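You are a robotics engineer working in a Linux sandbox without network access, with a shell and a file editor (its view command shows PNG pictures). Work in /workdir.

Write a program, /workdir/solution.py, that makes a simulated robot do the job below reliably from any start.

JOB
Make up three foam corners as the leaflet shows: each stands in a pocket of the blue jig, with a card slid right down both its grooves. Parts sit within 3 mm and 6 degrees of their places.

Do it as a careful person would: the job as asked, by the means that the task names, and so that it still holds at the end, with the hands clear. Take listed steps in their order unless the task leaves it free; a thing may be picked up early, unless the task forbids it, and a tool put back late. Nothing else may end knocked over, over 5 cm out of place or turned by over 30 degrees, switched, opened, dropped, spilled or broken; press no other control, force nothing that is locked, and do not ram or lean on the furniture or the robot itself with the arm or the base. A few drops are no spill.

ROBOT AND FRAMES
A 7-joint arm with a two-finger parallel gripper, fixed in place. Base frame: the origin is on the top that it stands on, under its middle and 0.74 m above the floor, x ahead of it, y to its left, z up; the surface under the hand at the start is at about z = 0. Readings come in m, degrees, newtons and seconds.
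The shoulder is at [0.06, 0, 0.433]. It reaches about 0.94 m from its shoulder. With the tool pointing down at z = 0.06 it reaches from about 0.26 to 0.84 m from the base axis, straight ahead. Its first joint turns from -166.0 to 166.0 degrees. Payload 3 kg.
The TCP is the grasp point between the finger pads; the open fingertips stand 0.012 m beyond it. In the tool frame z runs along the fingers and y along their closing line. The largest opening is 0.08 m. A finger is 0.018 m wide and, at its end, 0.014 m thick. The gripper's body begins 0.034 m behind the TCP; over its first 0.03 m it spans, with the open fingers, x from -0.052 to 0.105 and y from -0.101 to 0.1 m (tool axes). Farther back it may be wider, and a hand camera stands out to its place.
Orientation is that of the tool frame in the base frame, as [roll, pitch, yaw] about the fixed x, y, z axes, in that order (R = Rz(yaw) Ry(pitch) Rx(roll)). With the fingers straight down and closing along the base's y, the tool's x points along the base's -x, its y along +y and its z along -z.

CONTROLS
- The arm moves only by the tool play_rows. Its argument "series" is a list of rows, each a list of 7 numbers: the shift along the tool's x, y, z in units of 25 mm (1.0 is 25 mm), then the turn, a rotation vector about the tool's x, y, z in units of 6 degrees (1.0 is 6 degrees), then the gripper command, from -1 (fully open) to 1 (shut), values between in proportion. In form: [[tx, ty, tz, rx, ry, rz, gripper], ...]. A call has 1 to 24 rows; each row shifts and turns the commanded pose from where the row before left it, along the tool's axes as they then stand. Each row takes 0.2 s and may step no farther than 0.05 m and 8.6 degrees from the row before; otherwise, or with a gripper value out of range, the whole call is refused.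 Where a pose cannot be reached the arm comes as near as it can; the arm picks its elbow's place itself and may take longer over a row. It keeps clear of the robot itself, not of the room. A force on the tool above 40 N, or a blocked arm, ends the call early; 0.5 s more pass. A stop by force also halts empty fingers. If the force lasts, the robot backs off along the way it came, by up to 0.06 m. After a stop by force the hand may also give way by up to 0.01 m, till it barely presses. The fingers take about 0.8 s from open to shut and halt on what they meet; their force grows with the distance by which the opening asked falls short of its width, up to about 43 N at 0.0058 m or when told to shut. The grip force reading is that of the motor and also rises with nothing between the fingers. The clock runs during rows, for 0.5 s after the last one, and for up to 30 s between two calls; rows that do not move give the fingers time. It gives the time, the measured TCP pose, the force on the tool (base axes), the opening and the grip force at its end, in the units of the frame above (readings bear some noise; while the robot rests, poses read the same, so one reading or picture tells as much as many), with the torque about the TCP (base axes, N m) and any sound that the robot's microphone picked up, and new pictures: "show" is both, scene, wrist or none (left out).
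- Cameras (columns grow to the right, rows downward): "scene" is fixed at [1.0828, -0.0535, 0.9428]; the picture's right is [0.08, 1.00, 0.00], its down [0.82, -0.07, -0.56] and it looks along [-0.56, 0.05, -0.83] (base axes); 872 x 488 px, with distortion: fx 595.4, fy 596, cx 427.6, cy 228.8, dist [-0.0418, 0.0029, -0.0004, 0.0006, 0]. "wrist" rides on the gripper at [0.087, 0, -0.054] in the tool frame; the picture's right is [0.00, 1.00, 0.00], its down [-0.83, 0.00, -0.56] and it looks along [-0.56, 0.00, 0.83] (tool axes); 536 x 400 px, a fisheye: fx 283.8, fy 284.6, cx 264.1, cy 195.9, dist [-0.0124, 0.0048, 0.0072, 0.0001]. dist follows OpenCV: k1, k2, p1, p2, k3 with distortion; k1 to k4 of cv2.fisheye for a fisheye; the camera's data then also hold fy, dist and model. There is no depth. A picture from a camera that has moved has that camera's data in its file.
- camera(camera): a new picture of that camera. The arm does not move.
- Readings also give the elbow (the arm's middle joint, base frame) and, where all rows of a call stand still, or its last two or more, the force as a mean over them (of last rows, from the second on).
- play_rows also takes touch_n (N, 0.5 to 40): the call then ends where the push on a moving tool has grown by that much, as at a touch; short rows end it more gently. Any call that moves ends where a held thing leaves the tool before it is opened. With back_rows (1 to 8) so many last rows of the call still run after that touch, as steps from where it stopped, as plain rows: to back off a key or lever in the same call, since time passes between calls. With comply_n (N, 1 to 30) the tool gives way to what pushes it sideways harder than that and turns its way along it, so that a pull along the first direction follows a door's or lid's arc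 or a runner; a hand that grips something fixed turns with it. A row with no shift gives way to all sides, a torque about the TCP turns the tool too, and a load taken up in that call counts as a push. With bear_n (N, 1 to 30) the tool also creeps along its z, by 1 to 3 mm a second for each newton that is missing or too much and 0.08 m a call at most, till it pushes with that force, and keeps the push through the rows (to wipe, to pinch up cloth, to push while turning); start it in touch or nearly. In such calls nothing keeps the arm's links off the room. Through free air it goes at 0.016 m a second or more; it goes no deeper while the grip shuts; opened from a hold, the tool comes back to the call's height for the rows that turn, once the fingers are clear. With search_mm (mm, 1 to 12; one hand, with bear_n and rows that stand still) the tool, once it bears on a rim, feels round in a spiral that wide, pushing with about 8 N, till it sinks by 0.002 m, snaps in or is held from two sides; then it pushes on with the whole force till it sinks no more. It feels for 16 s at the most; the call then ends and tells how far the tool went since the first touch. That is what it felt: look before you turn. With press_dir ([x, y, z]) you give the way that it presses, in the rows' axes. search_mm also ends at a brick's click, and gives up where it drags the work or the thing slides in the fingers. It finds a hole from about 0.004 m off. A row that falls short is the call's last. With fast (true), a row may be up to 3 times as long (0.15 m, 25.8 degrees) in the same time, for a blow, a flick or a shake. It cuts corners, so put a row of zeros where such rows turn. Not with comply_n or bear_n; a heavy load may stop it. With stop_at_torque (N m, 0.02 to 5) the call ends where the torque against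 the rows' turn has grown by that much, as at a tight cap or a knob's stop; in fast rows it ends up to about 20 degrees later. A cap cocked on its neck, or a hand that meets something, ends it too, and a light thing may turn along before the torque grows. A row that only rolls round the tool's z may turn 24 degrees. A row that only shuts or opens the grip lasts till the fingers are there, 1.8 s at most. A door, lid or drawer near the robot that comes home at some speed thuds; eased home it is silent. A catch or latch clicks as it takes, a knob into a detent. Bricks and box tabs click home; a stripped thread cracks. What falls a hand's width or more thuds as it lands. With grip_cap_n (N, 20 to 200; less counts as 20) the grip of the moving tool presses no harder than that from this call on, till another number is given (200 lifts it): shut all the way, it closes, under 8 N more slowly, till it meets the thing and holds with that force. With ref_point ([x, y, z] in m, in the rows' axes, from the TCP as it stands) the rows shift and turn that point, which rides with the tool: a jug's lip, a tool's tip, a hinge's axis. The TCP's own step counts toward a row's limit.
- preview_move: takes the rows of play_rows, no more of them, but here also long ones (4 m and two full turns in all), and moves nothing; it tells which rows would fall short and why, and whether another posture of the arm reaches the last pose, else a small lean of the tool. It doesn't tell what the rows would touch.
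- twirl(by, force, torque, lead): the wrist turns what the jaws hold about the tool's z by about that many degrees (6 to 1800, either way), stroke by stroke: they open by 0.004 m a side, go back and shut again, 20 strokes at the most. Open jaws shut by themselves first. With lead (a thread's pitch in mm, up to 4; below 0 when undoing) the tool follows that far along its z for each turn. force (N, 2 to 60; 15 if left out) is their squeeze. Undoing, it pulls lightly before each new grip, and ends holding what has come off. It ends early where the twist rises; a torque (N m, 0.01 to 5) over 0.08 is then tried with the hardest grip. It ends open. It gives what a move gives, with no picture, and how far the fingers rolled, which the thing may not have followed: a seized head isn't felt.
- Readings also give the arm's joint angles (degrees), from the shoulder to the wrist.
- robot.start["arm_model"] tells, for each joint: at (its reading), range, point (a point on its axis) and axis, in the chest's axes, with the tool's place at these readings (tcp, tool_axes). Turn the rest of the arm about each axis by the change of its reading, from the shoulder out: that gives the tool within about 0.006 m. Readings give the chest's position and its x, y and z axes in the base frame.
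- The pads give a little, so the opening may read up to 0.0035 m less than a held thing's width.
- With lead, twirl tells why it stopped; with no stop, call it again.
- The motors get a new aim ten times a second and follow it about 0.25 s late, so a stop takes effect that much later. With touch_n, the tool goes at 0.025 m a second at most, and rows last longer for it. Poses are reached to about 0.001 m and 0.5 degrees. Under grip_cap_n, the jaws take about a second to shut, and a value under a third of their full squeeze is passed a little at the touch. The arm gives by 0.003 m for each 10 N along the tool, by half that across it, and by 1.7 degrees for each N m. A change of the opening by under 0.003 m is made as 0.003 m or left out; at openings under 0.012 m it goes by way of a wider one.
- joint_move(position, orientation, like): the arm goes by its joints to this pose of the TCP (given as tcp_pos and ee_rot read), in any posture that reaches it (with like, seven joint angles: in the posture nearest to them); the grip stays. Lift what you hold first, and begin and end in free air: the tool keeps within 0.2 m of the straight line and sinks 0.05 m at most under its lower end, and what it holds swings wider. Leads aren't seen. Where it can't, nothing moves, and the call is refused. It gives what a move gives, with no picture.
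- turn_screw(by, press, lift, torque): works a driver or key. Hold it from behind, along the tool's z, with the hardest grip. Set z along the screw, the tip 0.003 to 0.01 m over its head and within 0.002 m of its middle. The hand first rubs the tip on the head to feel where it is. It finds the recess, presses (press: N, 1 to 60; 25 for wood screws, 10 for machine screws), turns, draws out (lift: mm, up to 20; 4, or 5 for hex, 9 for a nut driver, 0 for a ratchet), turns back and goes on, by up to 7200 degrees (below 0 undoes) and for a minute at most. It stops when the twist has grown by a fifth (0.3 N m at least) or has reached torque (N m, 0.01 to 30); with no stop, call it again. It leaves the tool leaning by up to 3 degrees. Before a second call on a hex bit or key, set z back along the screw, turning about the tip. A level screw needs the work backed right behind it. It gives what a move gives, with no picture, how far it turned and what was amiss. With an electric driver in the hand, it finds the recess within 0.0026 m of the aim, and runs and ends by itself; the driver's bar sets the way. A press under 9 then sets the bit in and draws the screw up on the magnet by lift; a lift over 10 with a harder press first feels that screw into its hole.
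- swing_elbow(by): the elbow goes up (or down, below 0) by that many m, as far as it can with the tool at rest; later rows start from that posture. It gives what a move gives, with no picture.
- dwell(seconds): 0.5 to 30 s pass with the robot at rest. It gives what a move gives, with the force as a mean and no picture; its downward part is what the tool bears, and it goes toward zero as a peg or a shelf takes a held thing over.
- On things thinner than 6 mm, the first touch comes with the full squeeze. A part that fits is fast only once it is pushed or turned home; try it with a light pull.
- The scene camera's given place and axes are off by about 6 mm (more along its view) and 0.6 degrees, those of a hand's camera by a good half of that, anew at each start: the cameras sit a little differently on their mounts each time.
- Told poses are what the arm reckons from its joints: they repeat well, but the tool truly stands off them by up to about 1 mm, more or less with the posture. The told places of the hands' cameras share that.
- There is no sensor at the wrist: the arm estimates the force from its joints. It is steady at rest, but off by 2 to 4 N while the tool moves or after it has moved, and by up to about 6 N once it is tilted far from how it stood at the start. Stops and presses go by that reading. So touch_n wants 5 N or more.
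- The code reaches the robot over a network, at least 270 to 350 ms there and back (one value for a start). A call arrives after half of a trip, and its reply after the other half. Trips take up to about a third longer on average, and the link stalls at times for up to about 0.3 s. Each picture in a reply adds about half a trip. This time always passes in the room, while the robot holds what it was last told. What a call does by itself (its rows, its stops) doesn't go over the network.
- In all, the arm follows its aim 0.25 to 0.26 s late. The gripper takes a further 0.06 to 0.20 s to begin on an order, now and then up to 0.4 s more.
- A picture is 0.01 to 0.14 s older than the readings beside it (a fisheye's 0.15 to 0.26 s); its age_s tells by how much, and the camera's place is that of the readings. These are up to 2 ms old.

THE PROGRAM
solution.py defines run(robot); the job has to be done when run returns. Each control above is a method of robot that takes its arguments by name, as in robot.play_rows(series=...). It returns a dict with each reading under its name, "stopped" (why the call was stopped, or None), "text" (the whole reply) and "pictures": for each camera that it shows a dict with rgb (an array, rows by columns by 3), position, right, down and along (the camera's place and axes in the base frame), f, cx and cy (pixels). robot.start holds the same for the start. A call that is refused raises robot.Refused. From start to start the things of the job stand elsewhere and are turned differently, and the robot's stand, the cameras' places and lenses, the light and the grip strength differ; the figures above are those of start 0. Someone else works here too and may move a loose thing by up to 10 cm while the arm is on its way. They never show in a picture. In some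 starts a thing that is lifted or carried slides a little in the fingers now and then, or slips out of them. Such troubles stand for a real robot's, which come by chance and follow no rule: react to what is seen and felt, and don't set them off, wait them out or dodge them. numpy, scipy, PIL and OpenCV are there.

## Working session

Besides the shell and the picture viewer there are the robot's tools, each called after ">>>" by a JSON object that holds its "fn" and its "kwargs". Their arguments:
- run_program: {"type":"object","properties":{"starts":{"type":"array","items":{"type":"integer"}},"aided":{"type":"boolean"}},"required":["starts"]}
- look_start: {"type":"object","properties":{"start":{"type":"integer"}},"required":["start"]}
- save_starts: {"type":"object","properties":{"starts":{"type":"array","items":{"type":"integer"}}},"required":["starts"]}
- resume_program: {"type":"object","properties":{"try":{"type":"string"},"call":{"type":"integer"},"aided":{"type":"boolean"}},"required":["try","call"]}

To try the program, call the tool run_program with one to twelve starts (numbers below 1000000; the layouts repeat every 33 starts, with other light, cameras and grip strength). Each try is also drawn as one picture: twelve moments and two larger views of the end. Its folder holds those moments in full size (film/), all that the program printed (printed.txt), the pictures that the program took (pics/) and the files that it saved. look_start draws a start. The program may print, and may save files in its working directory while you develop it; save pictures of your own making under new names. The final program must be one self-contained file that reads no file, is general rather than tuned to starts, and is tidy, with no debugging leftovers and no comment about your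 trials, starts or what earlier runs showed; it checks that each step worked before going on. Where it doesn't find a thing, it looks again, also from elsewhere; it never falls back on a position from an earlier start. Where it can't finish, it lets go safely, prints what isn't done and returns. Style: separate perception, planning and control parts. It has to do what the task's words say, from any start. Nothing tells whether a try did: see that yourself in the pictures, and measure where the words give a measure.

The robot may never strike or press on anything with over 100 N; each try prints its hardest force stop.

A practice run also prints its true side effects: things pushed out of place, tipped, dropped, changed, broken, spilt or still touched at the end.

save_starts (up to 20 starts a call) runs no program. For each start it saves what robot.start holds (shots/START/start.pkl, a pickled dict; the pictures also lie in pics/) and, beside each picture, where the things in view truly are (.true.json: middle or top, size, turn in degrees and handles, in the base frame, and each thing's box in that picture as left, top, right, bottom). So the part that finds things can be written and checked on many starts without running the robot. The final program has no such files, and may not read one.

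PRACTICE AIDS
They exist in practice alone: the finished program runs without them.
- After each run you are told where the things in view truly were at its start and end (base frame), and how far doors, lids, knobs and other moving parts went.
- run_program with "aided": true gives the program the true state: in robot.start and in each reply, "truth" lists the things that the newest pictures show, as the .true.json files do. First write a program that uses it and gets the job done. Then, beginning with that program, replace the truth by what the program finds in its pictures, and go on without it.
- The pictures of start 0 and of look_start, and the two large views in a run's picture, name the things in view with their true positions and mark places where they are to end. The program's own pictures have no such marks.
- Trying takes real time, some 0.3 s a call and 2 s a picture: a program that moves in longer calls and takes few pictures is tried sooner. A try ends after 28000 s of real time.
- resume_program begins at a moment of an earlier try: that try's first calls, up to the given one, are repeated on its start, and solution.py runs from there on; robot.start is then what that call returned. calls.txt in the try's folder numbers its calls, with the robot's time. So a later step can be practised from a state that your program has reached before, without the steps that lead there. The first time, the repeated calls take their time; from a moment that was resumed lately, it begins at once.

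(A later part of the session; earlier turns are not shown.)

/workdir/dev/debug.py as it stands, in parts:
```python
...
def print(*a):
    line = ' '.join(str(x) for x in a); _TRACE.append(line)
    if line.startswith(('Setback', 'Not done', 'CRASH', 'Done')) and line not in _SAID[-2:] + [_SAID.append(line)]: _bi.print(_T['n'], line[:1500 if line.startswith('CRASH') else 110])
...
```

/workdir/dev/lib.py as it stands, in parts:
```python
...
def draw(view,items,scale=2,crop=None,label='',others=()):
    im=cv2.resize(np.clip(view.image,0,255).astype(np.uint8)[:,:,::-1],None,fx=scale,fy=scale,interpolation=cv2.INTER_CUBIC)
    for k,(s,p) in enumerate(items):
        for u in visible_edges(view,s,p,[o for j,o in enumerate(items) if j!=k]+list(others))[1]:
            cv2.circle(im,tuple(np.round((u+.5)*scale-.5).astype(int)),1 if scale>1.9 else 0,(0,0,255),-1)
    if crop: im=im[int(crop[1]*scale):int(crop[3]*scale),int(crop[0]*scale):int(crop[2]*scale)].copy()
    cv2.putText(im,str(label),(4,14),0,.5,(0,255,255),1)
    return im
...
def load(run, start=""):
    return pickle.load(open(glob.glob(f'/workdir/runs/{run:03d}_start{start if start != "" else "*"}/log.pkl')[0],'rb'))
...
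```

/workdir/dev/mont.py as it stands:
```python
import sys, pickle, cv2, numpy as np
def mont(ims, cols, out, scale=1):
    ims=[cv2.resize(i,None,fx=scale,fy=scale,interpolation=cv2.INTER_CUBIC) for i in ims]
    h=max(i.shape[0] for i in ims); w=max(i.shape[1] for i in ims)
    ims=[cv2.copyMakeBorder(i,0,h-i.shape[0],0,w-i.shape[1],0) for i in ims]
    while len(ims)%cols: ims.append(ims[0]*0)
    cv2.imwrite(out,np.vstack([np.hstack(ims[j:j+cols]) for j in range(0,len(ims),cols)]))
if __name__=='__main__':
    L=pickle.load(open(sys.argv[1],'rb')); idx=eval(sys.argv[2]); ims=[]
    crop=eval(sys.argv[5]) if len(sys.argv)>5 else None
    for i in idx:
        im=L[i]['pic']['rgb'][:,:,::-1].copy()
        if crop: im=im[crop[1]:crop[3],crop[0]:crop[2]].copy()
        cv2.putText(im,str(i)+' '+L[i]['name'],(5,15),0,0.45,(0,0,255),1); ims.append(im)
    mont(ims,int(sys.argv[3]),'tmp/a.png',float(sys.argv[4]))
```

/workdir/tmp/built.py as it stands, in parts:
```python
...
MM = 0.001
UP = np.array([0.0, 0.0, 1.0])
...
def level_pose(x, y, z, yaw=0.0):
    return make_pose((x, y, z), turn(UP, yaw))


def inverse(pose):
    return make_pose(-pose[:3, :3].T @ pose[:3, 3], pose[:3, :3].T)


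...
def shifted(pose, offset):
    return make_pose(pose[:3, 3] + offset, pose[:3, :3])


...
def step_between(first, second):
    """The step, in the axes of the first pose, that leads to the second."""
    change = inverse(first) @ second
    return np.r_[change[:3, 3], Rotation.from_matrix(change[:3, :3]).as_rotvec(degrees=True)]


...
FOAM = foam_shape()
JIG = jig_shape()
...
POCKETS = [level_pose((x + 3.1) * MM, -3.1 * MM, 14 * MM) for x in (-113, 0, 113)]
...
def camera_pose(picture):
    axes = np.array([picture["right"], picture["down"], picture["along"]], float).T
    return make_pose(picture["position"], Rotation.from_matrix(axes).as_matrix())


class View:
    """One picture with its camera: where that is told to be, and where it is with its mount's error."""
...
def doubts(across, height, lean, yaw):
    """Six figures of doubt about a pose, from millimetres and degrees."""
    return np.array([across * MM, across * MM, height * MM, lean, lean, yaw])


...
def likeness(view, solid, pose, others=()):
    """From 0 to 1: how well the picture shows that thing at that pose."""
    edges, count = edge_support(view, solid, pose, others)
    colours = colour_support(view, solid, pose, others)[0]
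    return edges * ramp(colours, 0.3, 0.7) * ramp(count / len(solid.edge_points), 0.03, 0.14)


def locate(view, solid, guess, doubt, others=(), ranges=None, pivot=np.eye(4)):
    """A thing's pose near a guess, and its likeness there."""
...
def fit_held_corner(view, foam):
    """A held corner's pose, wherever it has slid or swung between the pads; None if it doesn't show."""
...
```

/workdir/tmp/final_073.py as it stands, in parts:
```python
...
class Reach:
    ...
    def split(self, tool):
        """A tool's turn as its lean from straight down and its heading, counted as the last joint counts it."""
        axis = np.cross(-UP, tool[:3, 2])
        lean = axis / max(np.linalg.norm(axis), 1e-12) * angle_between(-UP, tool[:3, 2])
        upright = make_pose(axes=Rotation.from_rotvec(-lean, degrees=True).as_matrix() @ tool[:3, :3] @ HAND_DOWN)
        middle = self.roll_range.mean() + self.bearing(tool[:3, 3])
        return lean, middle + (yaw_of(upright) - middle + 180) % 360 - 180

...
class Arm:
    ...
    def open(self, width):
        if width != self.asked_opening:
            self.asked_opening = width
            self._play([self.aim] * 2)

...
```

>>> {"fn": "resume_program", "kwargs": {"try": "073_start160", "call": 113, "aided": true}}

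```text
start 160: the program ran to its end; ended at 239 s after 0 calls; force stops 0; side effects: none; picture: runs/075_start160/film.png
truly, at the start (base frame, m): corner jig middle [0.465, 0.337, 0.015], turned -180.0 degrees; grooved foam corner middle [0.858, 0.275, 0.056], turned -176.0 degrees; kraft facing card middle [0.217, 0.394, 0.047], turned 180.0 degrees; kraft facing card middle [0.217, 0.335, 0.047], turned 180.0 degrees; grooved foam corner middle [0.732, 0.277, 0.056], turned -88.0 degrees; kraft facing card middle [0.217, 0.284, 0.047], turned 180.0 degrees; kraft facing card middle [0.133, 0.39, 0.047], turned 180.0 degrees; grooved foam corner middle [0.77, 0.458, 0.057], turned -62.0 degrees; kraft facing card middle [0.133, 0.335, 0.047], turned 180.0 degrees; kraft facing card middle [0.133, 0.28, 0.047], turned 180.0 degrees; corner leaflet middle [0.44, 0.05, 0.133], turned 176.0 degrees; card stand middle [0.175, 0.337, 0.012], turned 180.0 degrees
truly, at the end (base frame, m): corner jig middle [0.465, 0.337, 0.015], turned -180.0 degrees; grooved foam corner middle [0.858, 0.275, 0.056], turned -176.0 degrees; kraft facing card middle [0.564, 0.317, 0.073], turned 0.0 degrees; kraft facing card middle [0.217, 0.335, 0.047], turned 180.0 degrees; grooved foam corner middle [0.574, 0.34, 0.064], turned -180.0 degrees; kraft facing card middle [0.217, 0.283, 0.047], turned 180.0 degrees; kraft facing card middle [0.598, 0.351, 0.073], turned 89.0 degrees; grooved foam corner middle [0.719, 0.359, 0.056], turned -122.0 degrees; kraft facing card middle [0.133, 0.335, 0.047], turned 180.0 degrees; kraft facing card middle [0.133, 0.28, 0.047], turned 180.0 degrees; corner board middle [0.795, 0.337, 0.003], turned 180.0 degrees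; corner leaflet middle [0.44, 0.05, 0.133], turned 176.0 degrees
time: 238.9
tcp_pos: [0.7052, 0.409, 0.1355]
ee_rot: [-179.9, 26.2, 147.5]
ft_force: [1.0, 0.2, -1.9]
torque: [-0.08, 0.14, 0.06]
gripper_width: 0.0456
grasp_force: 0.1
joint angles: [53.4, 61.7, -24.0, 75.9, -7.0, 37.9, 80.7]
elbow: [0.274, 0.2319, 0.5159]
joints allow a turn about the tool's z of: [60.0, -310.0]
chest position: [-0.0001, 0.0001, 0.433]
chest axes: [[1.0, 0.0, 0.0], [0.0, 1.0, 0.0], [0.0, 0.0, 1.0]]
```

```bash
cd /workdir; cat > solution.py <<'EOF'
def run(robot):
    s = robot.start
    print(s["stopped"], s["tcp_pos"], s["ft_force"], s["gripper_width"], s["text"][:200])
EOF
cat runs/075_start160/calls.txt | tail -3
```

```text
111 235.8 s play_rows
112 237.4 s play_rows
113 238.9 s play_rows
```

>>> {"fn": "resume_program", "kwargs": {"try": "073_start160", "call": 109, "aided": true}}

```text
start 160: the program ran to its end; ended at 233 s after 0 calls; force stops 0; side effects: fc corner3 is still touched; picture: runs/076_start160/film.png
truly, at the start (base frame, m): corner jig middle [0.465, 0.337, 0.015], turned -180.0 degrees; grooved foam corner middle [0.858, 0.275, 0.056], turned -176.0 degrees; kraft facing card middle [0.217, 0.394, 0.047], turned 180.0 degrees; kraft facing card middle [0.217, 0.335, 0.047], turned 180.0 degrees; grooved foam corner middle [0.732, 0.277, 0.056], turned -88.0 degrees; kraft facing card middle [0.217, 0.284, 0.047], turned 180.0 degrees; kraft facing card middle [0.133, 0.39, 0.047], turned 180.0 degrees; grooved foam corner middle [0.77, 0.458, 0.057], turned -62.0 degrees; kraft facing card middle [0.133, 0.335, 0.047], turned 180.0 degrees; kraft facing card middle [0.133, 0.28, 0.047], turned 180.0 degrees; corner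 leaflet middle [0.44, 0.05, 0.133], turned 176.0 degrees; card stand middle [0.175, 0.337, 0.012], turned 180.0 degrees
truly, at the end (base frame, m): corner jig middle [0.465, 0.337, 0.015], turned -180.0 degrees; kraft facing card middle [0.564, 0.317, 0.073], turned 0.0 degrees; kraft facing card middle [0.217, 0.335, 0.047], turned 180.0 degrees; grooved foam corner middle [0.574, 0.34, 0.064], turned -180.0 degrees; kraft facing card middle [0.217, 0.283, 0.047], turned 180.0 degrees; kraft facing card middle [0.598, 0.351, 0.073], turned 89.0 degrees; grooved foam corner middle [0.719, 0.36, 0.056], turned -123.0 degrees; kraft facing card middle [0.133, 0.335, 0.047], turned 180.0 degrees; kraft facing card middle [0.133, 0.28, 0.047], turned 180.0 degrees; corner board middle [0.795, 0.337, 0.003], turned 180.0 degrees; corner leaflet middle [0.44, 0.05, 0.133], turned 176.0 degrees
stopped in row 14: the force on the tool changed by as much as was asked; the commanded pose now lies on the row's line, as far along as the tool got [0.7227, 0.3985, 0.0947] [0.8, -0.3, 0.8] 0.0194 time: 232.8
tcp_pos: [0.7227, 0.3985, 0.0947]
ee_rot: [180.0, 25.7, 147.4]
ft_force: [0.8, -0.3, 0.8]
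torque: [0.05, 0.13, 0.18]
gripper_width: 0.0194
grasp_force: 22.6
joint angles: [50.0, 68.4, -22.
```

```bash
cd /workdir; grep -h -c "" runs/0[5-7]*_start*/trace.txt | wc -l; grep -H -i -E "STOP.*force" runs/0[4-7]*_start*/trace.txt | grep -v -i "touch" | cut -c1-330 | head -20
```

```text
60
runs/040_start27/trace.txt:184 400s feel<rest_corner<fetch_corner n14 p[773.9 266.3  96.9] r[179.7, 42.0, 169.4] w19.6 F[-1.9, -0.2, 0.8] q[ 35  62 -22  83 -66   8 105] STOP stopped in row 14: the force on the tool changed by as much as was asked; the commanded pose now lies on the row's line, as far along as the tool got 
runs/040_start27/trace.txt:186 403s feel<rest_corner<fetch_corner n6 p[773.5 265.8  97. ] r[179.7, 42.0, 169.4] w19.6 F[-1.2, 0.3, 0.5] q[ 35  62 -22  83 -66   7 105] STOP stopped in row 6: the force on the tool changed by as much as was asked; the commanded pose now lies on the row's line, as far along as the tool got 
runs/042_start1/trace.txt:122 340s feel<rest_corner<new n14 p[598.9 238.4  87. ] r[180.0, -44.6, -44.8] w28.9 F[-0.7, -0.4, 1.2] q[ 34  44  -2 112 -77  43 -35] STOP stopped in row 14: the force on the tool changed by as much as was asked; the commanded pose now lies on the row's line, as far along as the tool got 
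runs/042_start1/trace.txt:124 343s feel<rest_corner<new n5 p[598.6 238.4  86.9] r[179.8, -44.5, -44.6] w28.9 F[-1.2, 0.6, 0.9] q[ 34  44  -2 112 -77  43 -36] STOP stopped in row 5: the force on the tool changed by as much as was asked; the commanded pose now lies on the row's line, as far along as the tool got 
runs/042_start18/trace.txt:100 358s move<run n5 p[ 594.6 -275.   120.3] r[-179.1, -57.2, -82.6] w0.3 F[3.7, -0.6, 7.7] q[-11  41  -7 115 -97  46 -27] STOP stopped in row 5: the force on the tool passed its limit at 40 N (the readings are from after the stop); the commanded pose is now the measured one stops so far: 1, the hardes
runs/042_start18/trace.txt:Done setup failed stopped in row 5: the force on the tool passed its limit at 40 N (the readings are from after the stop); the commanded pose is now the measured one
runs/042_start22/trace.txt:84 197s feel<rest_corner<new n14 p[703.  316.   85.9] r[-180.0, -44.4, 127.1] w28.7 F[1.0, -1.0, 3.0] q[13 73  7 55 36 74 52] STOP stopped in row 14: the force on the tool changed by as much as was asked; the commanded pose now lies on the row's line, as far along as the tool got 
runs/042_start22/trace.txt:86 200s feel<rest_corner<new n5 p[703.3 316.2  85.8] r[179.9, -44.4, 127.1] w28.7 F[1.3, -1.1, 2.6] q[13 74  7 55 36 74 52] STOP stopped in row 5: the force on the tool changed by as much as was asked; the commanded pose now lies on the row's line, as far along as the tool got 
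runs/042_start9/trace.txt:68 211s feel<press_and_drag<new n11 p[653.2 224.4  69.3] r[179.6, 0.1, 151.3] w66.5 F[0.4, 0.8, 1.4] q[ 33  50 -12 102  19  29  37] STOP stopped in row 5: the force on the tool changed by as much as was asked; the commanded pose now lies on the row's line, as far along as the tool got 
runs/042_start9/trace.txt:70 213s feel<press_and_drag<new n10 p[653.6 223.3  71.5] r[179.9, 0.1, 151.3] w58.5 F[0.8, 0.8, 8.0] q[ 33  50 -12 102  19  29  37] STOP stopped in row 5: the force on the tool changed by as much as was asked; the commanded pose now lies on the row's line, as far along as the tool got 
runs/042_start9/trace.txt:85 258s move<travel<tip_corner n1 p[634.  323.1  92.6] r[175.6, -35.0, -95.4] w0.0 F[0.0, 1.0, -1.8] q[ 30  66   9  64 -31  81 -34] STOP stopped in row 1: the force on the tool passed its limit at 40 N (the readings are from after the stop); the commanded pose is now the measured one stops so far: 1, th
runs/042_start9/trace.txt:Setback: stopped in row 1: the force on the tool passed its limit at 40 N (the readings are from after the stop); the commanded pose is now the measured one.
runs/043_start1/trace.txt:112 288s feel<rest_corner<new n14 p[592.  241.   86.3] r[-180.0, -44.3, -53.7] w28.9 F[1.1, -0.3, 1.4] q[ 42  46  -9 110 -62  44 -37] STOP stopped in row 14: the force on the tool changed by as much as was asked; the commanded pose now lies on the row's line, as far along as the tool got 
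runs/043_start1/trace.txt:114 291s feel<rest_corner<new n5 p[592.4 240.8  86.2] r[-179.9, -44.3, -53.6] w28.9 F[0.4, -0.5, 1.0] q[ 42  46  -9 110 -63  44 -37] STOP stopped in row 5: the force on the tool changed by as much as was asked; the commanded pose now lies on the row's line, as far along as the tool got 
runs/043_start1/trace.txt:134 333s feel<seat_corner<fetch_corner n6 p[423.  304.5 103.7] r[-179.5, 0.4, -54.0] w19.7 F[1.4, -1.3, 0.2] q[ 36  29   2 139  -4  11 -83] STOP stopped in row 6: the force on the tool changed by as much as was asked; the commanded pose now lies on the row's line, as far along as the tool got 
runs/043_start18/trace.txt:117 281s feel<rest_corner<new n14 p[ 618.3 -296.5   86.3] r[-179.6, -44.4, 81.5] w28.8 F[0.6, 0.3, -3.0] q[-30  60 -10  80  48  75  33] STOP stopped in row 14: the force on the tool changed by as much as was asked; the commanded pose now lies on the row's line, as far along as the tool got 
runs/043_start18/trace.txt:119 284s feel<rest_corner<new n5 p[ 619.2 -296.5   86.2] r[-179.6, -44.3, 81.6] w28.8 F[0.2, -0.1, -2.1] q[-30  60 -10  80  48  75  33] STOP stopped in row 5: the force on the tool changed by as much as was asked; the commanded pose now lies on the row's line, as far along as the tool got 
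runs/043_start9/trace.txt:132 307s feel<rest_corner<new n14 p[609.  341.4  55.7] r[-179.9, -44.0, 158.5] w28.8 F[1.9, -0.2, 1.8] q[ 29  74 -10  57  39  87  29] STOP stopped in row 14: the force on the tool changed by as much as was asked; the commanded pose now lies on the row's line, as far along as the tool got 
runs/043_start9/trace.txt:134 309s feel<rest_corner<new n5 p[609.  341.1  55.6] r[-179.9, -44.0, 158.5] w28.8 F[1.7, 0.1, 0.7] q[ 29  74 -10  57  39  87  29] STOP stopped in row 5: the force on the tool changed by as much as was asked; the commanded pose now lies on the row's line, as far along as the tool got 
runs/044_start9/trace.txt:47 122s feel<steer_corner<pick_corner n11 p[558.9 368.   65.3] r[179.6, 0.1, -53.3] w66.0 F[1.2, 1.3, -1.0] q[ 28  49   8 105 -12  27 -82] STOP stopped in row 7: the force on the tool changed by as much as was asked; the commanded pose now lies on the row's line, as far along as the tool got 
```

```bash
cd /workdir; grep -H -E "^[0-9].*passed its limit" runs/0[3-7]*_start*/trace.txt | sed -E 's/\(the readings.*//; s/runs.//; s/.trace.txt//; s/STOP stopped//; s/the force on the tool//' | cut -c1-230 | head -30; grep -c "passed its limit" runs/07[24]*/trace.txt
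```

```text
030_start20:39 95s move<seat_corner<run n1 p[507.9 223.9 127.8] r[178.1, -1.1, 144.3] w19.8 F[-0.2, -0.9, 2.2] q[ 35  28  -6 135  17  17  49]  in row 1:  passed its limit at 40 N 
030_start20:45 105s move<seat_corner<run n3 p[417.5 290.  129.2] r[178.5, -4.6, 143.9] w19.8 F[-0.6, -0.9, 1.1] q[ 42  24  -1 142  21  15  57]  in row 3:  passed its limit at 40 N 
030_start22:52 124s move<seat_corner<run n3 p[380.9 279.5 196.4] r[-178.6, 6.1, -102.5] w19.5 F[-0.6, -1.9, 2.0] q[ 16   8  23 155  -2  12 -36]  in row 3:  passed its limit at 40 N 
037_start24:231 500s move<travel<look_at n7 p[ 826.7 -149.9  318.8] r[-178.8, 1.5, -121.6] w46.5 F[0.0, -0.1, -1.0] q[ -8  51  -5  58   5  70 -72]  in row 7:  passed its limit at 55 N 
037_start24:317 764s move<travel<look_at n13 p[ 815.4 -145.9  325.9] r[179.7, -4.1, -89.4] w46.5 F[0.4, 2.5, -1.0] q[   1   49  -18   61   10   70 -105]  in row 13:  passed its limit at 40 N 
037_start24:341 843s move<travel<look_at n7 p[ 825.1 -150.5  320.2] r[179.3, 1.8, -123.8] w46.5 F[1.1, 1.7, -0.5] q[ -6  52  -9  55  10  73 -71]  in row 7:  passed its limit at 40 N 
037_start24:359 905s move<travel<look_at n13 p[ 814.4 -145.9  326.4] r[-179.9, -4.0, -90.4] w46.5 F[-0.9, 1.5, -1.2] q[  -3   48  -11   63    4   69 -102]  in row 13:  passed its limit at 40 N 
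037_start24:409 1053s move<travel<look_at n13 p[ 810.6 -145.9  324. ] r[179.8, -4.2, -91.3] w46.5 F[0.0, 1.2, 0.4] q[   1   48  -19   64   10   69 -104]  in row 13:  passed its limit at 40 N 
037_start24:427 1104s move<travel<look_at n10 p[ 826.3 -151.   319.9] r[-178.4, 1.6, -123.2] w46.5 F[-1.2, 2.2, 1.0] q[ -9  50  -4  59   4  69 -70]  in row 10:  passed its limit at 48 N 
039_start23:208 431s move<rest_corner<fetch_corner n3 p[707.8 287.8 121.9] r[-178.6, 51.5, -107.2] w19.3 F[-3.0, -0.5, 1.6] q[  12   51   10   95   89   33 -136]  in row 3:  passed its limit at 40 N 
039_start23:330 698s drag<press_and_drag<nudge_card n24 p[ 76.2 531.6  13.6] r[179.9, -0.1, 92.1] w46.1 F[-0.9, -1.7, 0.3] q[  80   49    5  120  -21   12 -168]  in row 2:  passed its limit at 40 N 
039_start24:66 158s feel<press_and_drag<nudge_card n11 p[162.5 459.7  12.3] r[-180.0, 0.2, 89.7] w8.1 F[-0.3, 0.1, 1.6] q[  73   45    1  132  -16    4 -180]  in row 8:  passed its limit at 40 N 
039_start24:68 161s feel<press_and_drag<nudge_card n7 p[162.6 459.6  12.2] r[-180.0, 0.2, 89.7] w8.1 F[-0.3, -0.7, 0.5] q[  73   45    1  132  -16    4 -179]  in row 3:  passed its limit at 40 N 
039_start24:69 162s drag<press_and_drag<nudge_card n21 p[162.3 463.   12.3] r[-180.0, 0.2, 89.7] w8.1 F[-1.0, -0.9, 1.9] q[  73   45    2  131  -17    4 -179]  in row 5:  passed its limit at 40 N 
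039_start27:64 165s drag<press_and_drag<nudge_card n18 p[315.9 434.6  13.8] r[-180.0, -0.1, -73.6] w8.0 F[-2.9, -1.1, 1.6] q[ 51  47   5 125 -24   9 -29]  in row 6:  passed its limit at 40 N 
042_start18:100 358s move<run n5 p[ 594.6 -275.   120.3] r[-179.1, -57.2, -82.6] w0.3 F[3.7, -0.6, 7.7] q[-11  41  -7 115 -97  46 -27]  in row 5:  passed its limit at 40 N 
042_start9:85 258s move<travel<tip_corner n1 p[634.  323.1  92.6] r[175.6, -35.0, -95.4] w0.0 F[0.0, 1.0, -1.8] q[ 30  66   9  64 -31  81 -34]  in row 1:  passed its limit at 40 N 
045_start14:71 186s drag<press_and_drag<nudge_card n24 p[165.8 478.   12.5] r[180.0, 0.0, 59.3] w7.9 F[-0.8, -0.7, 0.2] q[  62   47    9  126  -41   10 -130]  in row 24:  passed its limit at 40 N 
045_start14:86 229s drag<press_and_drag<nudge_card n24 p[158.3 462.5  12.6] r[-179.9, -0.1, 88.7] w7.9 F[-1.5, -1.5, -0.8] q[  54   48   14  127  -59   12 -146]  in row 12:  passed its limit at 40 N 
045_start14:104 276s drag<press_and_drag<nudge_card n24 p[159.4 462.5  12.6] r[-180.0, 0.1, 88.9] w7.9 F[-1.4, -1.7, 0.1] q[  60   47   10  128  -50    9 -153]  in row 12:  passed its limit at 40 N 
045_start14:120 321s drag<press_and_drag<nudge_card n24 p[160.  459.2  12.7] r[179.9, -0.1, 88.8] w7.9 F[-0.5, -2.1, 0.2] q[  50   49   17  126  -64   14 -143]  in row 11:  passed its limit at 40 N 
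045_start14:137 368s drag<press_and_drag<nudge_card n24 p[157.4 470.9  12.4] r[-180.0, 0.1, 88.9] w7.9 F[-0.6, -1.1, 2.4] q[  65   46    7  128  -39    8 -161]  in row 14:  passed its limit at 40 N 
045_start14:151 411s drag<press_and_drag<nudge_card n24 p[155.5 473.   12.5] r[-179.9, 0.1, 88.9] w7.9 F[0.7, -0.7, 1.5] q[  59   48   12  126  -50   11 -152]  in row 15:  passed its limit at 40 N 
045_start14:166 454s drag<press_and_drag<nudge_card n24 p[159.2 459.4  12.8] r[-180.0, 0.0, 88.8] w7.9 F[0.2, -2.0, 0.0] q[  51   48   17  126  -63   14 -144]  in row 11:  passed its limit at 40 N 
045_start14:183 501s drag<press_and_drag<nudge_card n24 p[158.4 464.2  12.5] r[-180.0, -0.1, 88.8] w7.9 F[-1.2, -0.7, 0.9] q[  68   46    4  130  -35    6 -164]  in row 12:  passed its limit at 40 N 
045_start14:223 593s drag<press_and_drag<nudge_card n24 p[166.9 465.1  12.6] r[179.8, 0.1, 89.0] w7.0 F[-0.6, -1.5, 1.0] q[  57   47   12  127  -53   11 -151]  in row 11:  passed its limit at 40 N 
045_start14:240 640s drag<press_and_drag<nudge_card n24 p[157.2 469.3  12.6] r[180.0, 0.0, 88.5] w7.0 F[-1.5, -0.9, 0.4] q[  68   46    5  129  -33    6 -165]  in row 13:  passed its limit at 40 N 
045_start14:255 683s drag<press_and_drag<nudge_card n24 p[158.1 464.6  12.6] r[-179.9, 0.0, 88.9] w7.0 F[-0.5, -1.7, 0.4] q[  62   47    9  128  -46    8 -155]  in row 12:  passed its limit at 40 N 
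045_start14:271 727s drag<press_and_drag<nudge_card n24 p[158.9 462.5  12.9] r[-179.8, 0.2, 88.6] w7.0 F[-1.0, -1.2, 0.9] q[  52   48   16  126  -61   14 -146]  in row 11:  passed its limit at 40 N 
045_start14:288 775s drag<press_and_drag<nudge_card n24 p[155.8 477.9  12.5] r[-179.9, 0.1, 89.2] w7.0 F[-2.2, 0.2, 1.4] q[  73   46    3  129  -19    6 -176]  in row 15:  passed its limit at 40 N 
runs/072_start111/trace.txt:0
runs/072_start12/trace.txt:0
runs/074_start149/trace.txt:0
runs/074_start151/trace.txt:0
runs/074_start160/trace.txt:0
```

>>> {"fn": "resume_program", "kwargs": {"try": "073_start160", "call": 283, "aided": true}}

```text
start 160: the program ran to its end; ended at 582 s after 0 calls; force stops 1, the hardest at 40 N; side effects: none; picture: runs/077_start160/film.png
truly, at the start (base frame, m): corner jig middle [0.465, 0.337, 0.015], turned -180.0 degrees; grooved foam corner middle [0.858, 0.275, 0.056], turned -176.0 degrees; kraft facing card middle [0.217, 0.394, 0.047], turned 180.0 degrees; kraft facing card middle [0.217, 0.335, 0.047], turned 180.0 degrees; grooved foam corner middle [0.732, 0.277, 0.056], turned -88.0 degrees; kraft facing card middle [0.217, 0.284, 0.047], turned 180.0 degrees; kraft facing card middle [0.133, 0.39, 0.047], turned 180.0 degrees; grooved foam corner middle [0.77, 0.458, 0.057], turned -62.0 degrees; kraft facing card middle [0.133, 0.335, 0.047], turned 180.0 degrees; kraft facing card middle [0.133, 0.28, 0.047], turned 180.0 degrees; corner leaflet middle [0.44, 0.05, 0.133], turned 176.0 degrees; card stand middle [0.175, 0.337, 0.012], turned 180.0 degrees
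truly, at the end (base frame, m): corner jig middle [0.465, 0.337, 0.015], turned 180.0 degrees; grooved foam corner middle [0.348, 0.341, 0.064], turned 180.0 degrees; kraft facing card middle [0.564, 0.317, 0.073], turned 0.0 degrees; kraft facing card middle [0.451, 0.317, 0.073], turned 0.0 degrees; grooved foam corner middle [0.574, 0.34, 0.064], turned -180.0 degrees; kraft facing card middle [0.338, 0.317, 0.073], turned -180.0 degrees; kraft facing card middle [0.598, 0.351, 0.073], turned 89.0 degrees; grooved foam corner middle [0.462, 0.341, 0.064], turned 180.0 degrees; kraft facing card middle [0.485, 0.351, 0.073], turned 90.0 degrees; kraft facing card middle [0.372, 0.351, 0.073], turned 89.0 degrees; card stand middle [0.174, 0.337, 0.012], turned 180.0 degrees; corner leaflet middle [0.44, 0.05, 0.133], turned 176.0 degrees
None [0.1766, 0.3413, 0.1899] [1.8, -0.4, 0.0] 0.0304 time: 581.4
tcp_pos: [0.1766, 0.3413, 0.1899]
ee_rot: [179.9, -4.1, -108.9]
ft_force: [1.8, -0.4, 0.0]
mean force: [1.77, -0.33, 0.04]
torque: [0.21, 0.35, 0.12]
gripper_width: 0.0304
grasp_force: 0.1
```

>>> {"fn": "resume_program", "kwargs": {"try": "073_start160", "call": 203, "aided": true}}

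```text
start 160: the program ran to its end; ended at 418 s after 0 calls; force stops 0; side effects: fc corner1 is still touched; picture: runs/078_start160/film.png
truly, at the start (base frame, m): corner jig middle [0.465, 0.337, 0.015], turned -180.0 degrees; grooved foam corner middle [0.858, 0.275, 0.056], turned -176.0 degrees; kraft facing card middle [0.217, 0.394, 0.047], turned 180.0 degrees; kraft facing card middle [0.217, 0.335, 0.047], turned 180.0 degrees; grooved foam corner middle [0.732, 0.277, 0.056], turned -88.0 degrees; kraft facing card middle [0.217, 0.284, 0.047], turned 180.0 degrees; kraft facing card middle [0.133, 0.39, 0.047], turned 180.0 degrees; grooved foam corner middle [0.77, 0.458, 0.057], turned -62.0 degrees; kraft facing card middle [0.133, 0.335, 0.047], turned 180.0 degrees; kraft facing card middle [0.133, 0.28, 0.047], turned 180.0 degrees; corner leaflet middle [0.44, 0.05, 0.133], turned 176.0 degrees; card stand middle [0.175, 0.337, 0.012], turned 180.0 degrees
truly, at the end (base frame, m): corner jig middle [0.465, 0.337, 0.015], turned 180.0 degrees; grooved foam corner middle [0.348, 0.341, 0.064], turned -179.0 degrees; kraft facing card middle [0.564, 0.317, 0.073], turned 0.0 degrees; kraft facing card middle [0.451, 0.317, 0.073], turned 0.0 degrees; grooved foam corner middle [0.574, 0.34, 0.064], turned -180.0 degrees; kraft facing card middle [0.217, 0.283, 0.047], turned 180.0 degrees; kraft facing card middle [0.598, 0.351, 0.073], turned 89.0 degrees; grooved foam corner middle [0.462, 0.341, 0.064], turned 180.0 degrees; kraft facing card middle [0.485, 0.351, 0.073], turned 90.0 degrees; kraft facing card middle [0.133, 0.28, 0.047], turned 180.0 degrees; card stand middle [0.175, 0.336, 0.012],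 turned 180.0 degrees; corner leaflet middle [0.44, 0.05, 0.133], turned 176.0 degrees
stopped in row 6: the force on the tool changed by as much as was asked; the commanded pose now lies on the row's line, as far along as the tool got [0.3304, 0.3059, 0.1028] [1.3, -1.7, 1.1] 0.0194 time: 417.8
tcp_pos: [0.3304, 0.3059, 0.1028]
ee_rot: [-179.8, 10.8, -179.3]
ft_force: [1.3, -1.7, 1.1]
torque: [0.16, 0.41, 0.06]
gripper_width: 0.0194
grasp_force: 22.6
joint angles: [72.5, 27.8, -2
```

>>> {"fn": "resume_program", "kwargs": {"try": "073_start160", "call": 252, "aided": true}}

```text
start 160: the program ran to its end; ended at 513 s after 0 calls; force stops 1, the hardest at 40 N; side effects: fc card6 is still touched; picture: runs/079_start160/film.png
truly, at the start (base frame, m): corner jig middle [0.465, 0.337, 0.015], turned -180.0 degrees; grooved foam corner middle [0.858, 0.275, 0.056], turned -176.0 degrees; kraft facing card middle [0.217, 0.394, 0.047], turned 180.0 degrees; kraft facing card middle [0.217, 0.335, 0.047], turned 180.0 degrees; grooved foam corner middle [0.732, 0.277, 0.056], turned -88.0 degrees; kraft facing card middle [0.217, 0.284, 0.047], turned 180.0 degrees; kraft facing card middle [0.133, 0.39, 0.047], turned 180.0 degrees; grooved foam corner middle [0.77, 0.458, 0.057], turned -62.0 degrees; kraft facing card middle [0.133, 0.335, 0.047], turned 180.0 degrees; kraft facing card middle [0.133, 0.28, 0.047], turned 180.0 degrees; corner leaflet middle [0.44, 0.05, 0.133], turned 176.0 degrees; card stand middle [0.175, 0.337, 0.012], turned 180.0 degrees
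truly, at the end (base frame, m): corner jig middle [0.465, 0.337, 0.015], turned 180.0 degrees; grooved foam corner middle [0.349, 0.341, 0.064], turned -180.0 degrees; kraft facing card middle [0.564, 0.317, 0.073], turned 0.0 degrees; kraft facing card middle [0.451, 0.317, 0.073], turned 0.0 degrees; grooved foam corner middle [0.574, 0.34, 0.064], turned -180.0 degrees; kraft facing card middle [0.337, 0.316, 0.073], turned -180.0 degrees; kraft facing card middle [0.598, 0.351, 0.073], turned 89.0 degrees; grooved foam corner middle [0.462, 0.341, 0.064], turned 180.0 degrees; kraft facing card middle [0.485, 0.351, 0.073], turned 90.0 degrees; kraft facing card middle [0.37, 0.352, 0.15], turned 90.0 degrees; card stand middle [0.175, 0.376, 0.012], turned -179.0 degrees; corner leaflet middle [0.44, 0.05, 0.133], turned 176.0 degrees
None [0.3692, 0.3521, 0.1828] [1.4, -1.1, 1.4] 0.0015 time: 512.9
tcp_pos: [0.3692, 0.3521, 0.1828]
ee_rot: [-179.5, -0.1, -90.5]
ft_force: [1.4, -1.1, 1.4]
torque: [0.11, 0.35, 0.09]
gripper_width: 0.0015
grasp_force: 22.6
joint angles: [49.3, 15.1, -0.
```

>>> {"fn": "resume_program", "kwargs": {"try": "073_start160", "call": 229, "aided": true}}

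```text
start 160: the program ran to its end; ended at 466 s after 0 calls; force stops 0; side effects: fc card3 is still touched; picture: runs/080_start160/film.png
truly, at the start (base frame, m): corner jig middle [0.465, 0.337, 0.015], turned -180.0 degrees; grooved foam corner middle [0.858, 0.275, 0.056], turned -176.0 degrees; kraft facing card middle [0.217, 0.394, 0.047], turned 180.0 degrees; kraft facing card middle [0.217, 0.335, 0.047], turned 180.0 degrees; grooved foam corner middle [0.732, 0.277, 0.056], turned -88.0 degrees; kraft facing card middle [0.217, 0.284, 0.047], turned 180.0 degrees; kraft facing card middle [0.133, 0.39, 0.047], turned 180.0 degrees; grooved foam corner middle [0.77, 0.458, 0.057], turned -62.0 degrees; kraft facing card middle [0.133, 0.335, 0.047], turned 180.0 degrees; kraft facing card middle [0.133, 0.28, 0.047], turned 180.0 degrees; corner leaflet middle [0.44, 0.05, 0.133], turned 176.0 degrees; card stand middle [0.175, 0.337, 0.012], turned 180.0 degrees
truly, at the end (base frame, m): corner jig middle [0.465, 0.337, 0.015], turned 180.0 degrees; grooved foam corner middle [0.348, 0.341, 0.064], turned 180.0 degrees; kraft facing card middle [0.564, 0.317, 0.073], turned 0.0 degrees; kraft facing card middle [0.451, 0.317, 0.073], turned 0.0 degrees; grooved foam corner middle [0.574, 0.34, 0.064], turned -180.0 degrees; kraft facing card middle [0.337, 0.318, 0.097], turned 180.0 degrees; kraft facing card middle [0.598, 0.351, 0.073], turned 89.0 degrees; grooved foam corner middle [0.462, 0.341, 0.064], turned 180.0 degrees; kraft facing card middle [0.485, 0.351, 0.073], turned 90.0 degrees; kraft facing card middle [0.134, 0.318, 0.047], turned -179.0 degrees; card stand middle [0.175, 0.376, 0.012],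 turned -179.0 degrees; corner leaflet middle [0.44, 0.05, 0.133], turned 176.0 degrees
None [0.3371, 0.3179, 0.1294] [3.0, 0.1, 1.8] 0.0015 time: 466.2
tcp_pos: [0.3371, 0.3179, 0.1294]
ee_rot: [180.0, 0.4, -0.5]
ft_force: [3.0, 0.1, 1.8]
torque: [0.14, 0.31, 0.21]
gripper_width: 0.0015
grasp_force: 22.6
joint angles: [50.6, 20.3, -1.1, 1
```

>>> {"fn": "resume_program", "kwargs": {"try": "073_start160", "call": 242, "aided": true}}

```text
start 160: the program ran to its end; ended at 497 s after 0 calls; force stops 1, the hardest at 40 N; side effects: fc card6 is still touched; picture: runs/081_start160/film.png
truly, at the start (base frame, m): corner jig middle [0.465, 0.337, 0.015], turned -180.0 degrees; grooved foam corner middle [0.858, 0.275, 0.056], turned -176.0 degrees; kraft facing card middle [0.217, 0.394, 0.047], turned 180.0 degrees; kraft facing card middle [0.217, 0.335, 0.047], turned 180.0 degrees; grooved foam corner middle [0.732, 0.277, 0.056], turned -88.0 degrees; kraft facing card middle [0.217, 0.284, 0.047], turned 180.0 degrees; kraft facing card middle [0.133, 0.39, 0.047], turned 180.0 degrees; grooved foam corner middle [0.77, 0.458, 0.057], turned -62.0 degrees; kraft facing card middle [0.133, 0.335, 0.047], turned 180.0 degrees; kraft facing card middle [0.133, 0.28, 0.047], turned 180.0 degrees; corner leaflet middle [0.44, 0.05, 0.133], turned 176.0 degrees; card stand middle [0.175, 0.337, 0.012], turned 180.0 degrees
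truly, at the end (base frame, m): corner jig middle [0.465, 0.337, 0.015], turned 180.0 degrees; grooved foam corner middle [0.349, 0.341, 0.064], turned -180.0 degrees; kraft facing card middle [0.564, 0.317, 0.073], turned 0.0 degrees; kraft facing card middle [0.451, 0.317, 0.073], turned 0.0 degrees; grooved foam corner middle [0.574, 0.34, 0.064], turned -180.0 degrees; kraft facing card middle [0.337, 0.316, 0.073], turned -180.0 degrees; kraft facing card middle [0.598, 0.351, 0.073], turned 89.0 degrees; grooved foam corner middle [0.462, 0.341, 0.064], turned 180.0 degrees; kraft facing card middle [0.485, 0.351, 0.073], turned 90.0 degrees; kraft facing card middle [0.134, 0.32, 0.047], turned -180.0 degrees; card stand middle [0.175, 0.376, 0.012], turned -179.0 degrees; corner leaflet middle [0.44, 0.05, 0.133], turned 176.0 degrees
stopped in row 2: the force on the tool passed its limit at 40 N (the readings are from after the stop); the commanded pose is now the measured one [0.1337, 0.32, 0.0796] [1.4, 0.0, 2.1] 0.0015 time: 496.8
tcp_pos: [0.1337, 0.32, 0.0796]
ee_rot: [179.9, 0.2, 0.1]
ft_force: [1.4, 0.0, 2.1]
mean force: [1.7, -0.19, 3.49]
torque: [0.08, 0.28, -0.06]
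gripper_width: 0.0015
grasp_force: 22.6
joint
```

```bash
cd /workdir; cp tmp/final_073.py solution.py; cat dev/lib.py | head -50; python3 - <<'EOF'
def calls(p): return [(int(l.split()[0]), float(l.split()[1]), l.split()[3]) for l in open(p) if l[0].isdigit()]
for r in ('073_start151','067_start149','073_start160','073_start150','073_start152'):
    a=calls(f'runs/{r}/calls.txt'); d=[0]+[a[i][1]-a[i-1][1] for i in range(1,len(a))]
    print(r,[(a[i][0],round(d[i],1)) for i in range(2,len(a)-2) if 2.45<d[i-1]<2.95 and 1.3<d[i-2]<2.3 and 1.1<d[i]<2.3 and 0.9<d[i-3]<1.25 and d[i+1]>1.3])
EOF
```

```text
import glob, os, json, pickle, sys
src=''.join(open(f).read() for f in sorted(glob.glob('/workdir/src/*.py')))
open('/workdir/tmp/built.py','w').write(src)
exec(compile(src,'/workdir/tmp/built.py','exec'))
sys.path.insert(0,'/workdir/dev')
from mont import mont
IDS=sorted(int(x) for x in os.listdir('/workdir/shots') if os.path.exists(f'/workdir/shots/{x}/start.pkl'))
def shot(i): return pickle.load(open(f'/workdir/shots/{i}/start.pkl','rb'))
def truth(i,cam='scene'): return json.load(open(f'/workdir/shots/{i}/pics/000_{cam}.true.json'))['things']
SOL={'corner jig':JIG,'grooved foam corner':FOAM,'card stand':STAND,'kraft facing card':CARD}
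def tpose(t): return level_pose(t['centre'][0],t['centre'][1],t['centre'][2]-t['size'][2]/2,t['yaw'])
def draw(view,items,scale=2,crop=None,label='',others=()):
    im=cv2.resize(np.clip(view.image,0,255).astype(np.uint8)[:,:,::-1],None,fx=scale,fy=scale,interpolation=cv2.INTER_CUBIC)
    for k,(s,p) in enumerate(items):
        for u in visible_edges(view,s,p,[o for j,o in enumerate(items) if j!=k]+list(others))[1]:
            cv2.circle(im,tuple(np.round((u+.5)*scale-.5).astype(int)),1 if scale>1.9 else 0,(0,0,255),-1)
    if crop: im=im[int(crop[1]*scale):int(crop[3]*scale),int(crop[0]*scale):int(crop[2]*scale)].copy()
    cv2.putText(im,str(label),(4,14),0,.5,(0,255,255),1)
    return im
np.set_printoptions(precision=2,suppress=True,linewidth=170)
def load(run, start=""):
    return pickle.load(open(glob.glob(f'/workdir/runs/{run:03d}_start{start if start != "" else "*"}/log.pkl')[0],'rb'))
def lview(e):
    v=View(e['pic'],e['cast'],e['told'],e['error'],e['tool'],e['opening']); return v
def lfits(e): return [(SOL[f['name']],f['pose']) for f in e['fits']]
073_start151 [(25, 2.1), (48, 1.5), (72, 1.7), (99, 2.1), (127, 2.0), (147, 1.6), (170, 1.3), (196, 2.3), (216, 1.7), (240, 1.5)]
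067_start149 [(24, 2.1), (46, 1.6), (71, 1.7), (95, 1.6), (116, 1.6), (139, 1.9), (159, 1.6), (185, 1.7), (211, 1.4), (231, 1.6), (254, 1.7), (284, 1.8), (354, 1.3), (450, 1.1), (463, 1.5)]
073_start160 [(27, 1.6), (50, 1.4), (75, 1.6), (99, 1.7), (120, 1.8), (144, 1.4), (168, 1.5), (192, 1.6), (216, 1.4), (242, 1.2)]
073_start150 [(73, 1.5), (106, 2.3), (126, 1.7), (192, 1.1), (202, 1.7)]
073_start152 [(28, 2.2), (51, 1.7), (76, 1.6), (100, 2.2), (123, 1.5), (149, 1.6), (174, 2.2), (195, 1.5), (221, 1.7)]
```

```bash
cd /workdir; cat > tmp/t_fa.py <<'EOF'
exec(open('/workdir/dev/lib.py').read())
L=load(74,151)
e=[e for e in L if e['error'] is not None and e['cam']=='wrist'][-1]
mount=inverse(e['tool'])@e['told']
def view_of(n):
    p=json.load(open(f'runs/073_start151/pics/{n:03d}_wrist.json')); p['rgb']=cv2.imread(f'runs/073_start151/pics/{n:03d}_wrist.png')[:,:,::-1].copy()
    told=camera_pose(p); return View(p,e['cast'],told,e['error'],told@inverse(mount),0.0195)
J=level_pose(0.498,0.361,0,50); seat=J@POCKETS[1]; others=[(JIG,J),(FOAM,J@POCKETS[0])]
v=view_of(134); guess=shifted(seat,0.024*UP); held=inverse(v.tool)@fit_held_corner(v,guess)
print('134',step_between(guess,v.tool@held)*[1e3,1e3,1e3,1,1,1])
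v=view_of(138); g=v.tool@held
print('138 guess',step_between(seat,g)*[1e3,1e3,1e3,1,1,1], likeness(v,FOAM,g), likeness(v,FOAM,g,others[1:]), likeness(v,FOAM,g,others))
p=fit_held_corner(v,g); print('138 fit',step_between(seat,p)*[1e3,1e3,1e3,1,1,1], likeness(v,FOAM,p), likeness(v,FOAM,p,others))
for o in ((),others[1:],others):
    q,m=locate(v,FOAM,g,doubts(5,5,3,2),o,{0:(10*MM,1.5*MM),2:(10*MM,1.5*MM),3:(0,1.5),4:(12,1.5)},inverse(g)@v.tool); print(len(o),step_between(seat,q)*[1e3,1e3,1e3,1,1,1],m)
cv2.imwrite('tmp/a.png',np.hstack([draw(v,[(FOAM,g)],1.5),draw(v,[(FOAM,p)],1.5)]))
EOF
python3 tmp/t_fa.py
```

```text
134 [-0.47  0.71 -0.43  0.17  0.19 -0.06]
138 guess [-0.14  0.3  -0.22  0.15  0.19 -0.05] 0.5123674911660777 0.735632183908046 0.7469135802469136
138 fit [ 88.72   3.3   53.09   1.65 -52.03   0.91] 0.6990740740740741 0.6990740740740741
0 [ 0.9   0.03 -0.15 -0.02 -0.18 -0.16] 0.5422535211267606
1 [ 1.01 -0.04 -0.15 -0.05 -0.22 -0.19] 0.8571428571428571
2 [ 0.98 -0.08 -0.19 -0.07 -0.19 -0.2 ] 0.8719512195121951
```

View /workdir/tmp/a.png

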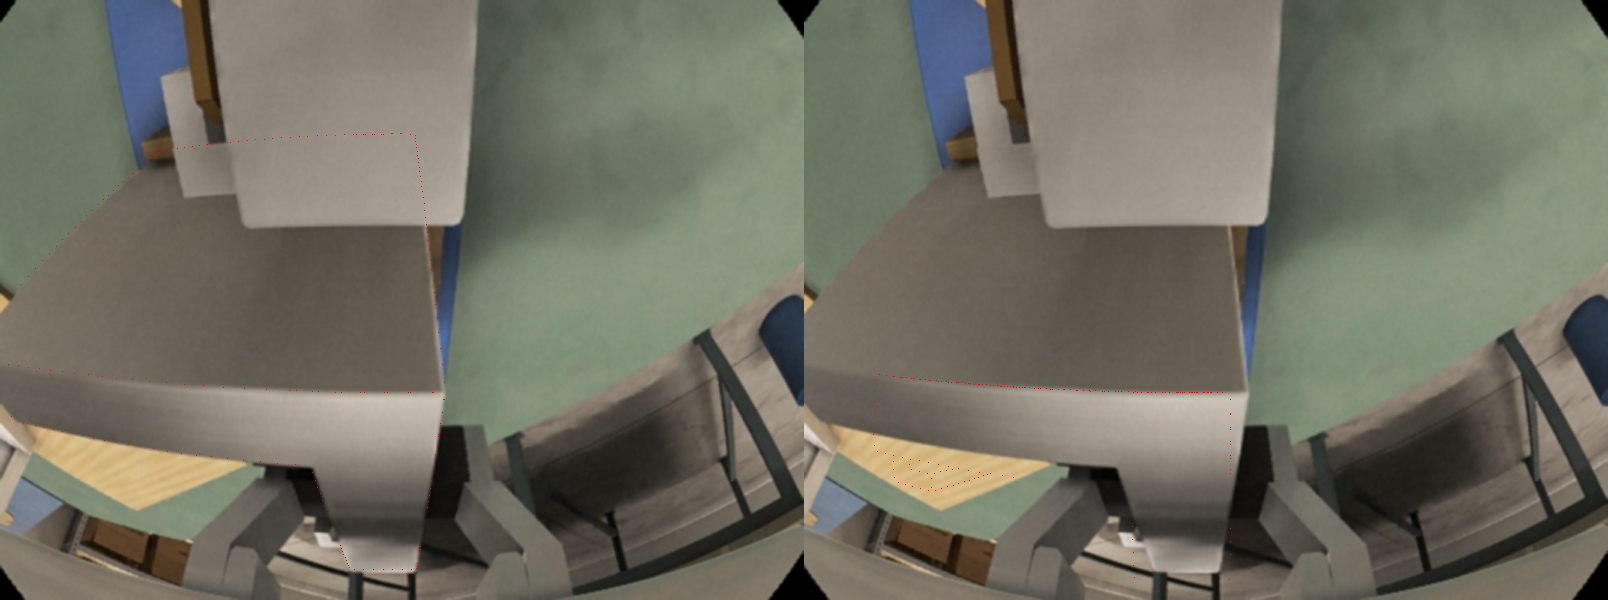

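```bash
cd /workdir; ls runs/*/log.pkl | wc -l; ls runs/*/log.pkl | sed -E 's/runs.([0-9]+)_.*/\1/' | uniq -c | tail -22 | tr '\n' ' '; python3 - <<'EOF'
exec(open('/workdir/dev/lib.py').read())
L=load(74,151)
e=[e for e in L if e['name']=='look_with_load'][3]
print(e.keys(), e['name']); print(e['truth'][:3]); print([(f['name'],f['merit'],len(f['others'])) for f in e['fits']])
print(L[-1]['truth'])
EOF
```

```text
174
      2 041       4 042       3 043       2 044       6 045       4 048       4 052       3 053       6 054      12 055       4 056       5 057       1 059       1 064       1 065       4 066       2 068       6 069       4 070       2 071       2 072       3 074 dict_keys(['cam', 'name', 'pic', 'cast', 'told', 'error', 'tool', 'opening', 'truth', 'call', 'fits']) look_with_load
[{'name': 'corner jig', 'centre': [0.498, 0.361, 0.015], 'size': [0.345, 0.12, 0.03], 'yaw': 50.0, 'tilt': 0, 'foot_top_z': [0.0, 0.03]}, {'name': 'grooved foam corner', 'centre': [0.858, 0.275, 0.056], 'size': [0.09, 0.09, 0.1], 'yaw': -176.0, 'tilt': 0, 'foot_top_z': [0.006, 0.106]}, {'name': 'kraft facing card', 'centre': [0.217, 0.394, 0.047], 'size': [0.051, 0.002, 0.082], 'yaw': 180.0, 'tilt': 2, 'foot_top_z': [0.006, 0.088]}]
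[('grooved foam corner', np.float64(0.8291139240506329), 0)]
[{'name': 'corner jig', 'centre': [0.498, 0.361, 0.015], 'size': [0.345, 0.12, 0.03], 'yaw': 50.0, 'tilt': 0, 'foot_top_z': [0.0, 0.03]}, {'name': 'grooved foam corner', 'centre': [0.575, 0.447, 0.064], 'size': [0.09, 0.09, 0.1], 'yaw': 50.0, 'tilt': 0, 'foot_top_z': [0.014, 0.114]}, {'name': 'kraft facing card', 'centre': [0.419, 0.298, 0.073], 'size': [0.051, 0.002, 0.082], 'yaw': 50.0, 'tilt': 0, 'foot_top_z': [0.032, 0.114]}, {'name': 'kraft facing card', 'centre': [0.492, 0.386, 0.073], 'size': [0.051, 0.002, 0.082], 'yaw': 51.0, 'tilt': 0, 'foot_top_z': [0.032, 0.114]}, {'name': 'grooved foam corner', 'centre': [0.431, 0.275, 0.064], 'size': [0.09, 0.09, 0.1], 'yaw': 50.0, 'tilt': 0, 'foot_top_z': [0.014, 0.114]}, {'name': 'kraft facing card', 'centre': [0.564, 0.471, 0.073], 'size': [0.051, 0.002, 0.082], 'yaw': 50.0, 'tilt': 0, 'foot_top_z': [0.032, 0.114]}, {'name': 'kraft facing card', 'centre': [0.425, 0.249, 0.073], 'size': [0.051, 0.002, 0.082], 'yaw': 140.0, 'tilt': 0, 'foot_top_z': [0.032, 0.114]}, {'name': 'grooved foam corner', 'centre': [0.503, 0.363, 0.064], 'size': [0.09, 0.09, 0.1], 'yaw': 50.0, 'tilt': 0, 'foot_top_z': [0.014, 0.114]}, {'name': 'kraft facing card', 'centre': [0.496, 0.338, 0.073], 'size': [0.051, 0.002, 0.082], 'yaw': 141.0, 'tilt': 0, 'foot_top_z': [0.032, 0.114]}, {'name': 'kraft facing card', 'centre': [0.569, 0.422, 0.073], 'size': [0.051, 0.002, 0.082], 'yaw': 141.0, 'tilt': 0, 'foot_top_z': [0.032, 0.114]}, {'name': 'card stand', 'centre': [0.175, 0.336, 0.012], 'size': [0.17, 0.17, 0.024], 'yaw': 180.0, 'tilt': 0, 'foot_top_z': [0.0, 0.024]}]
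```

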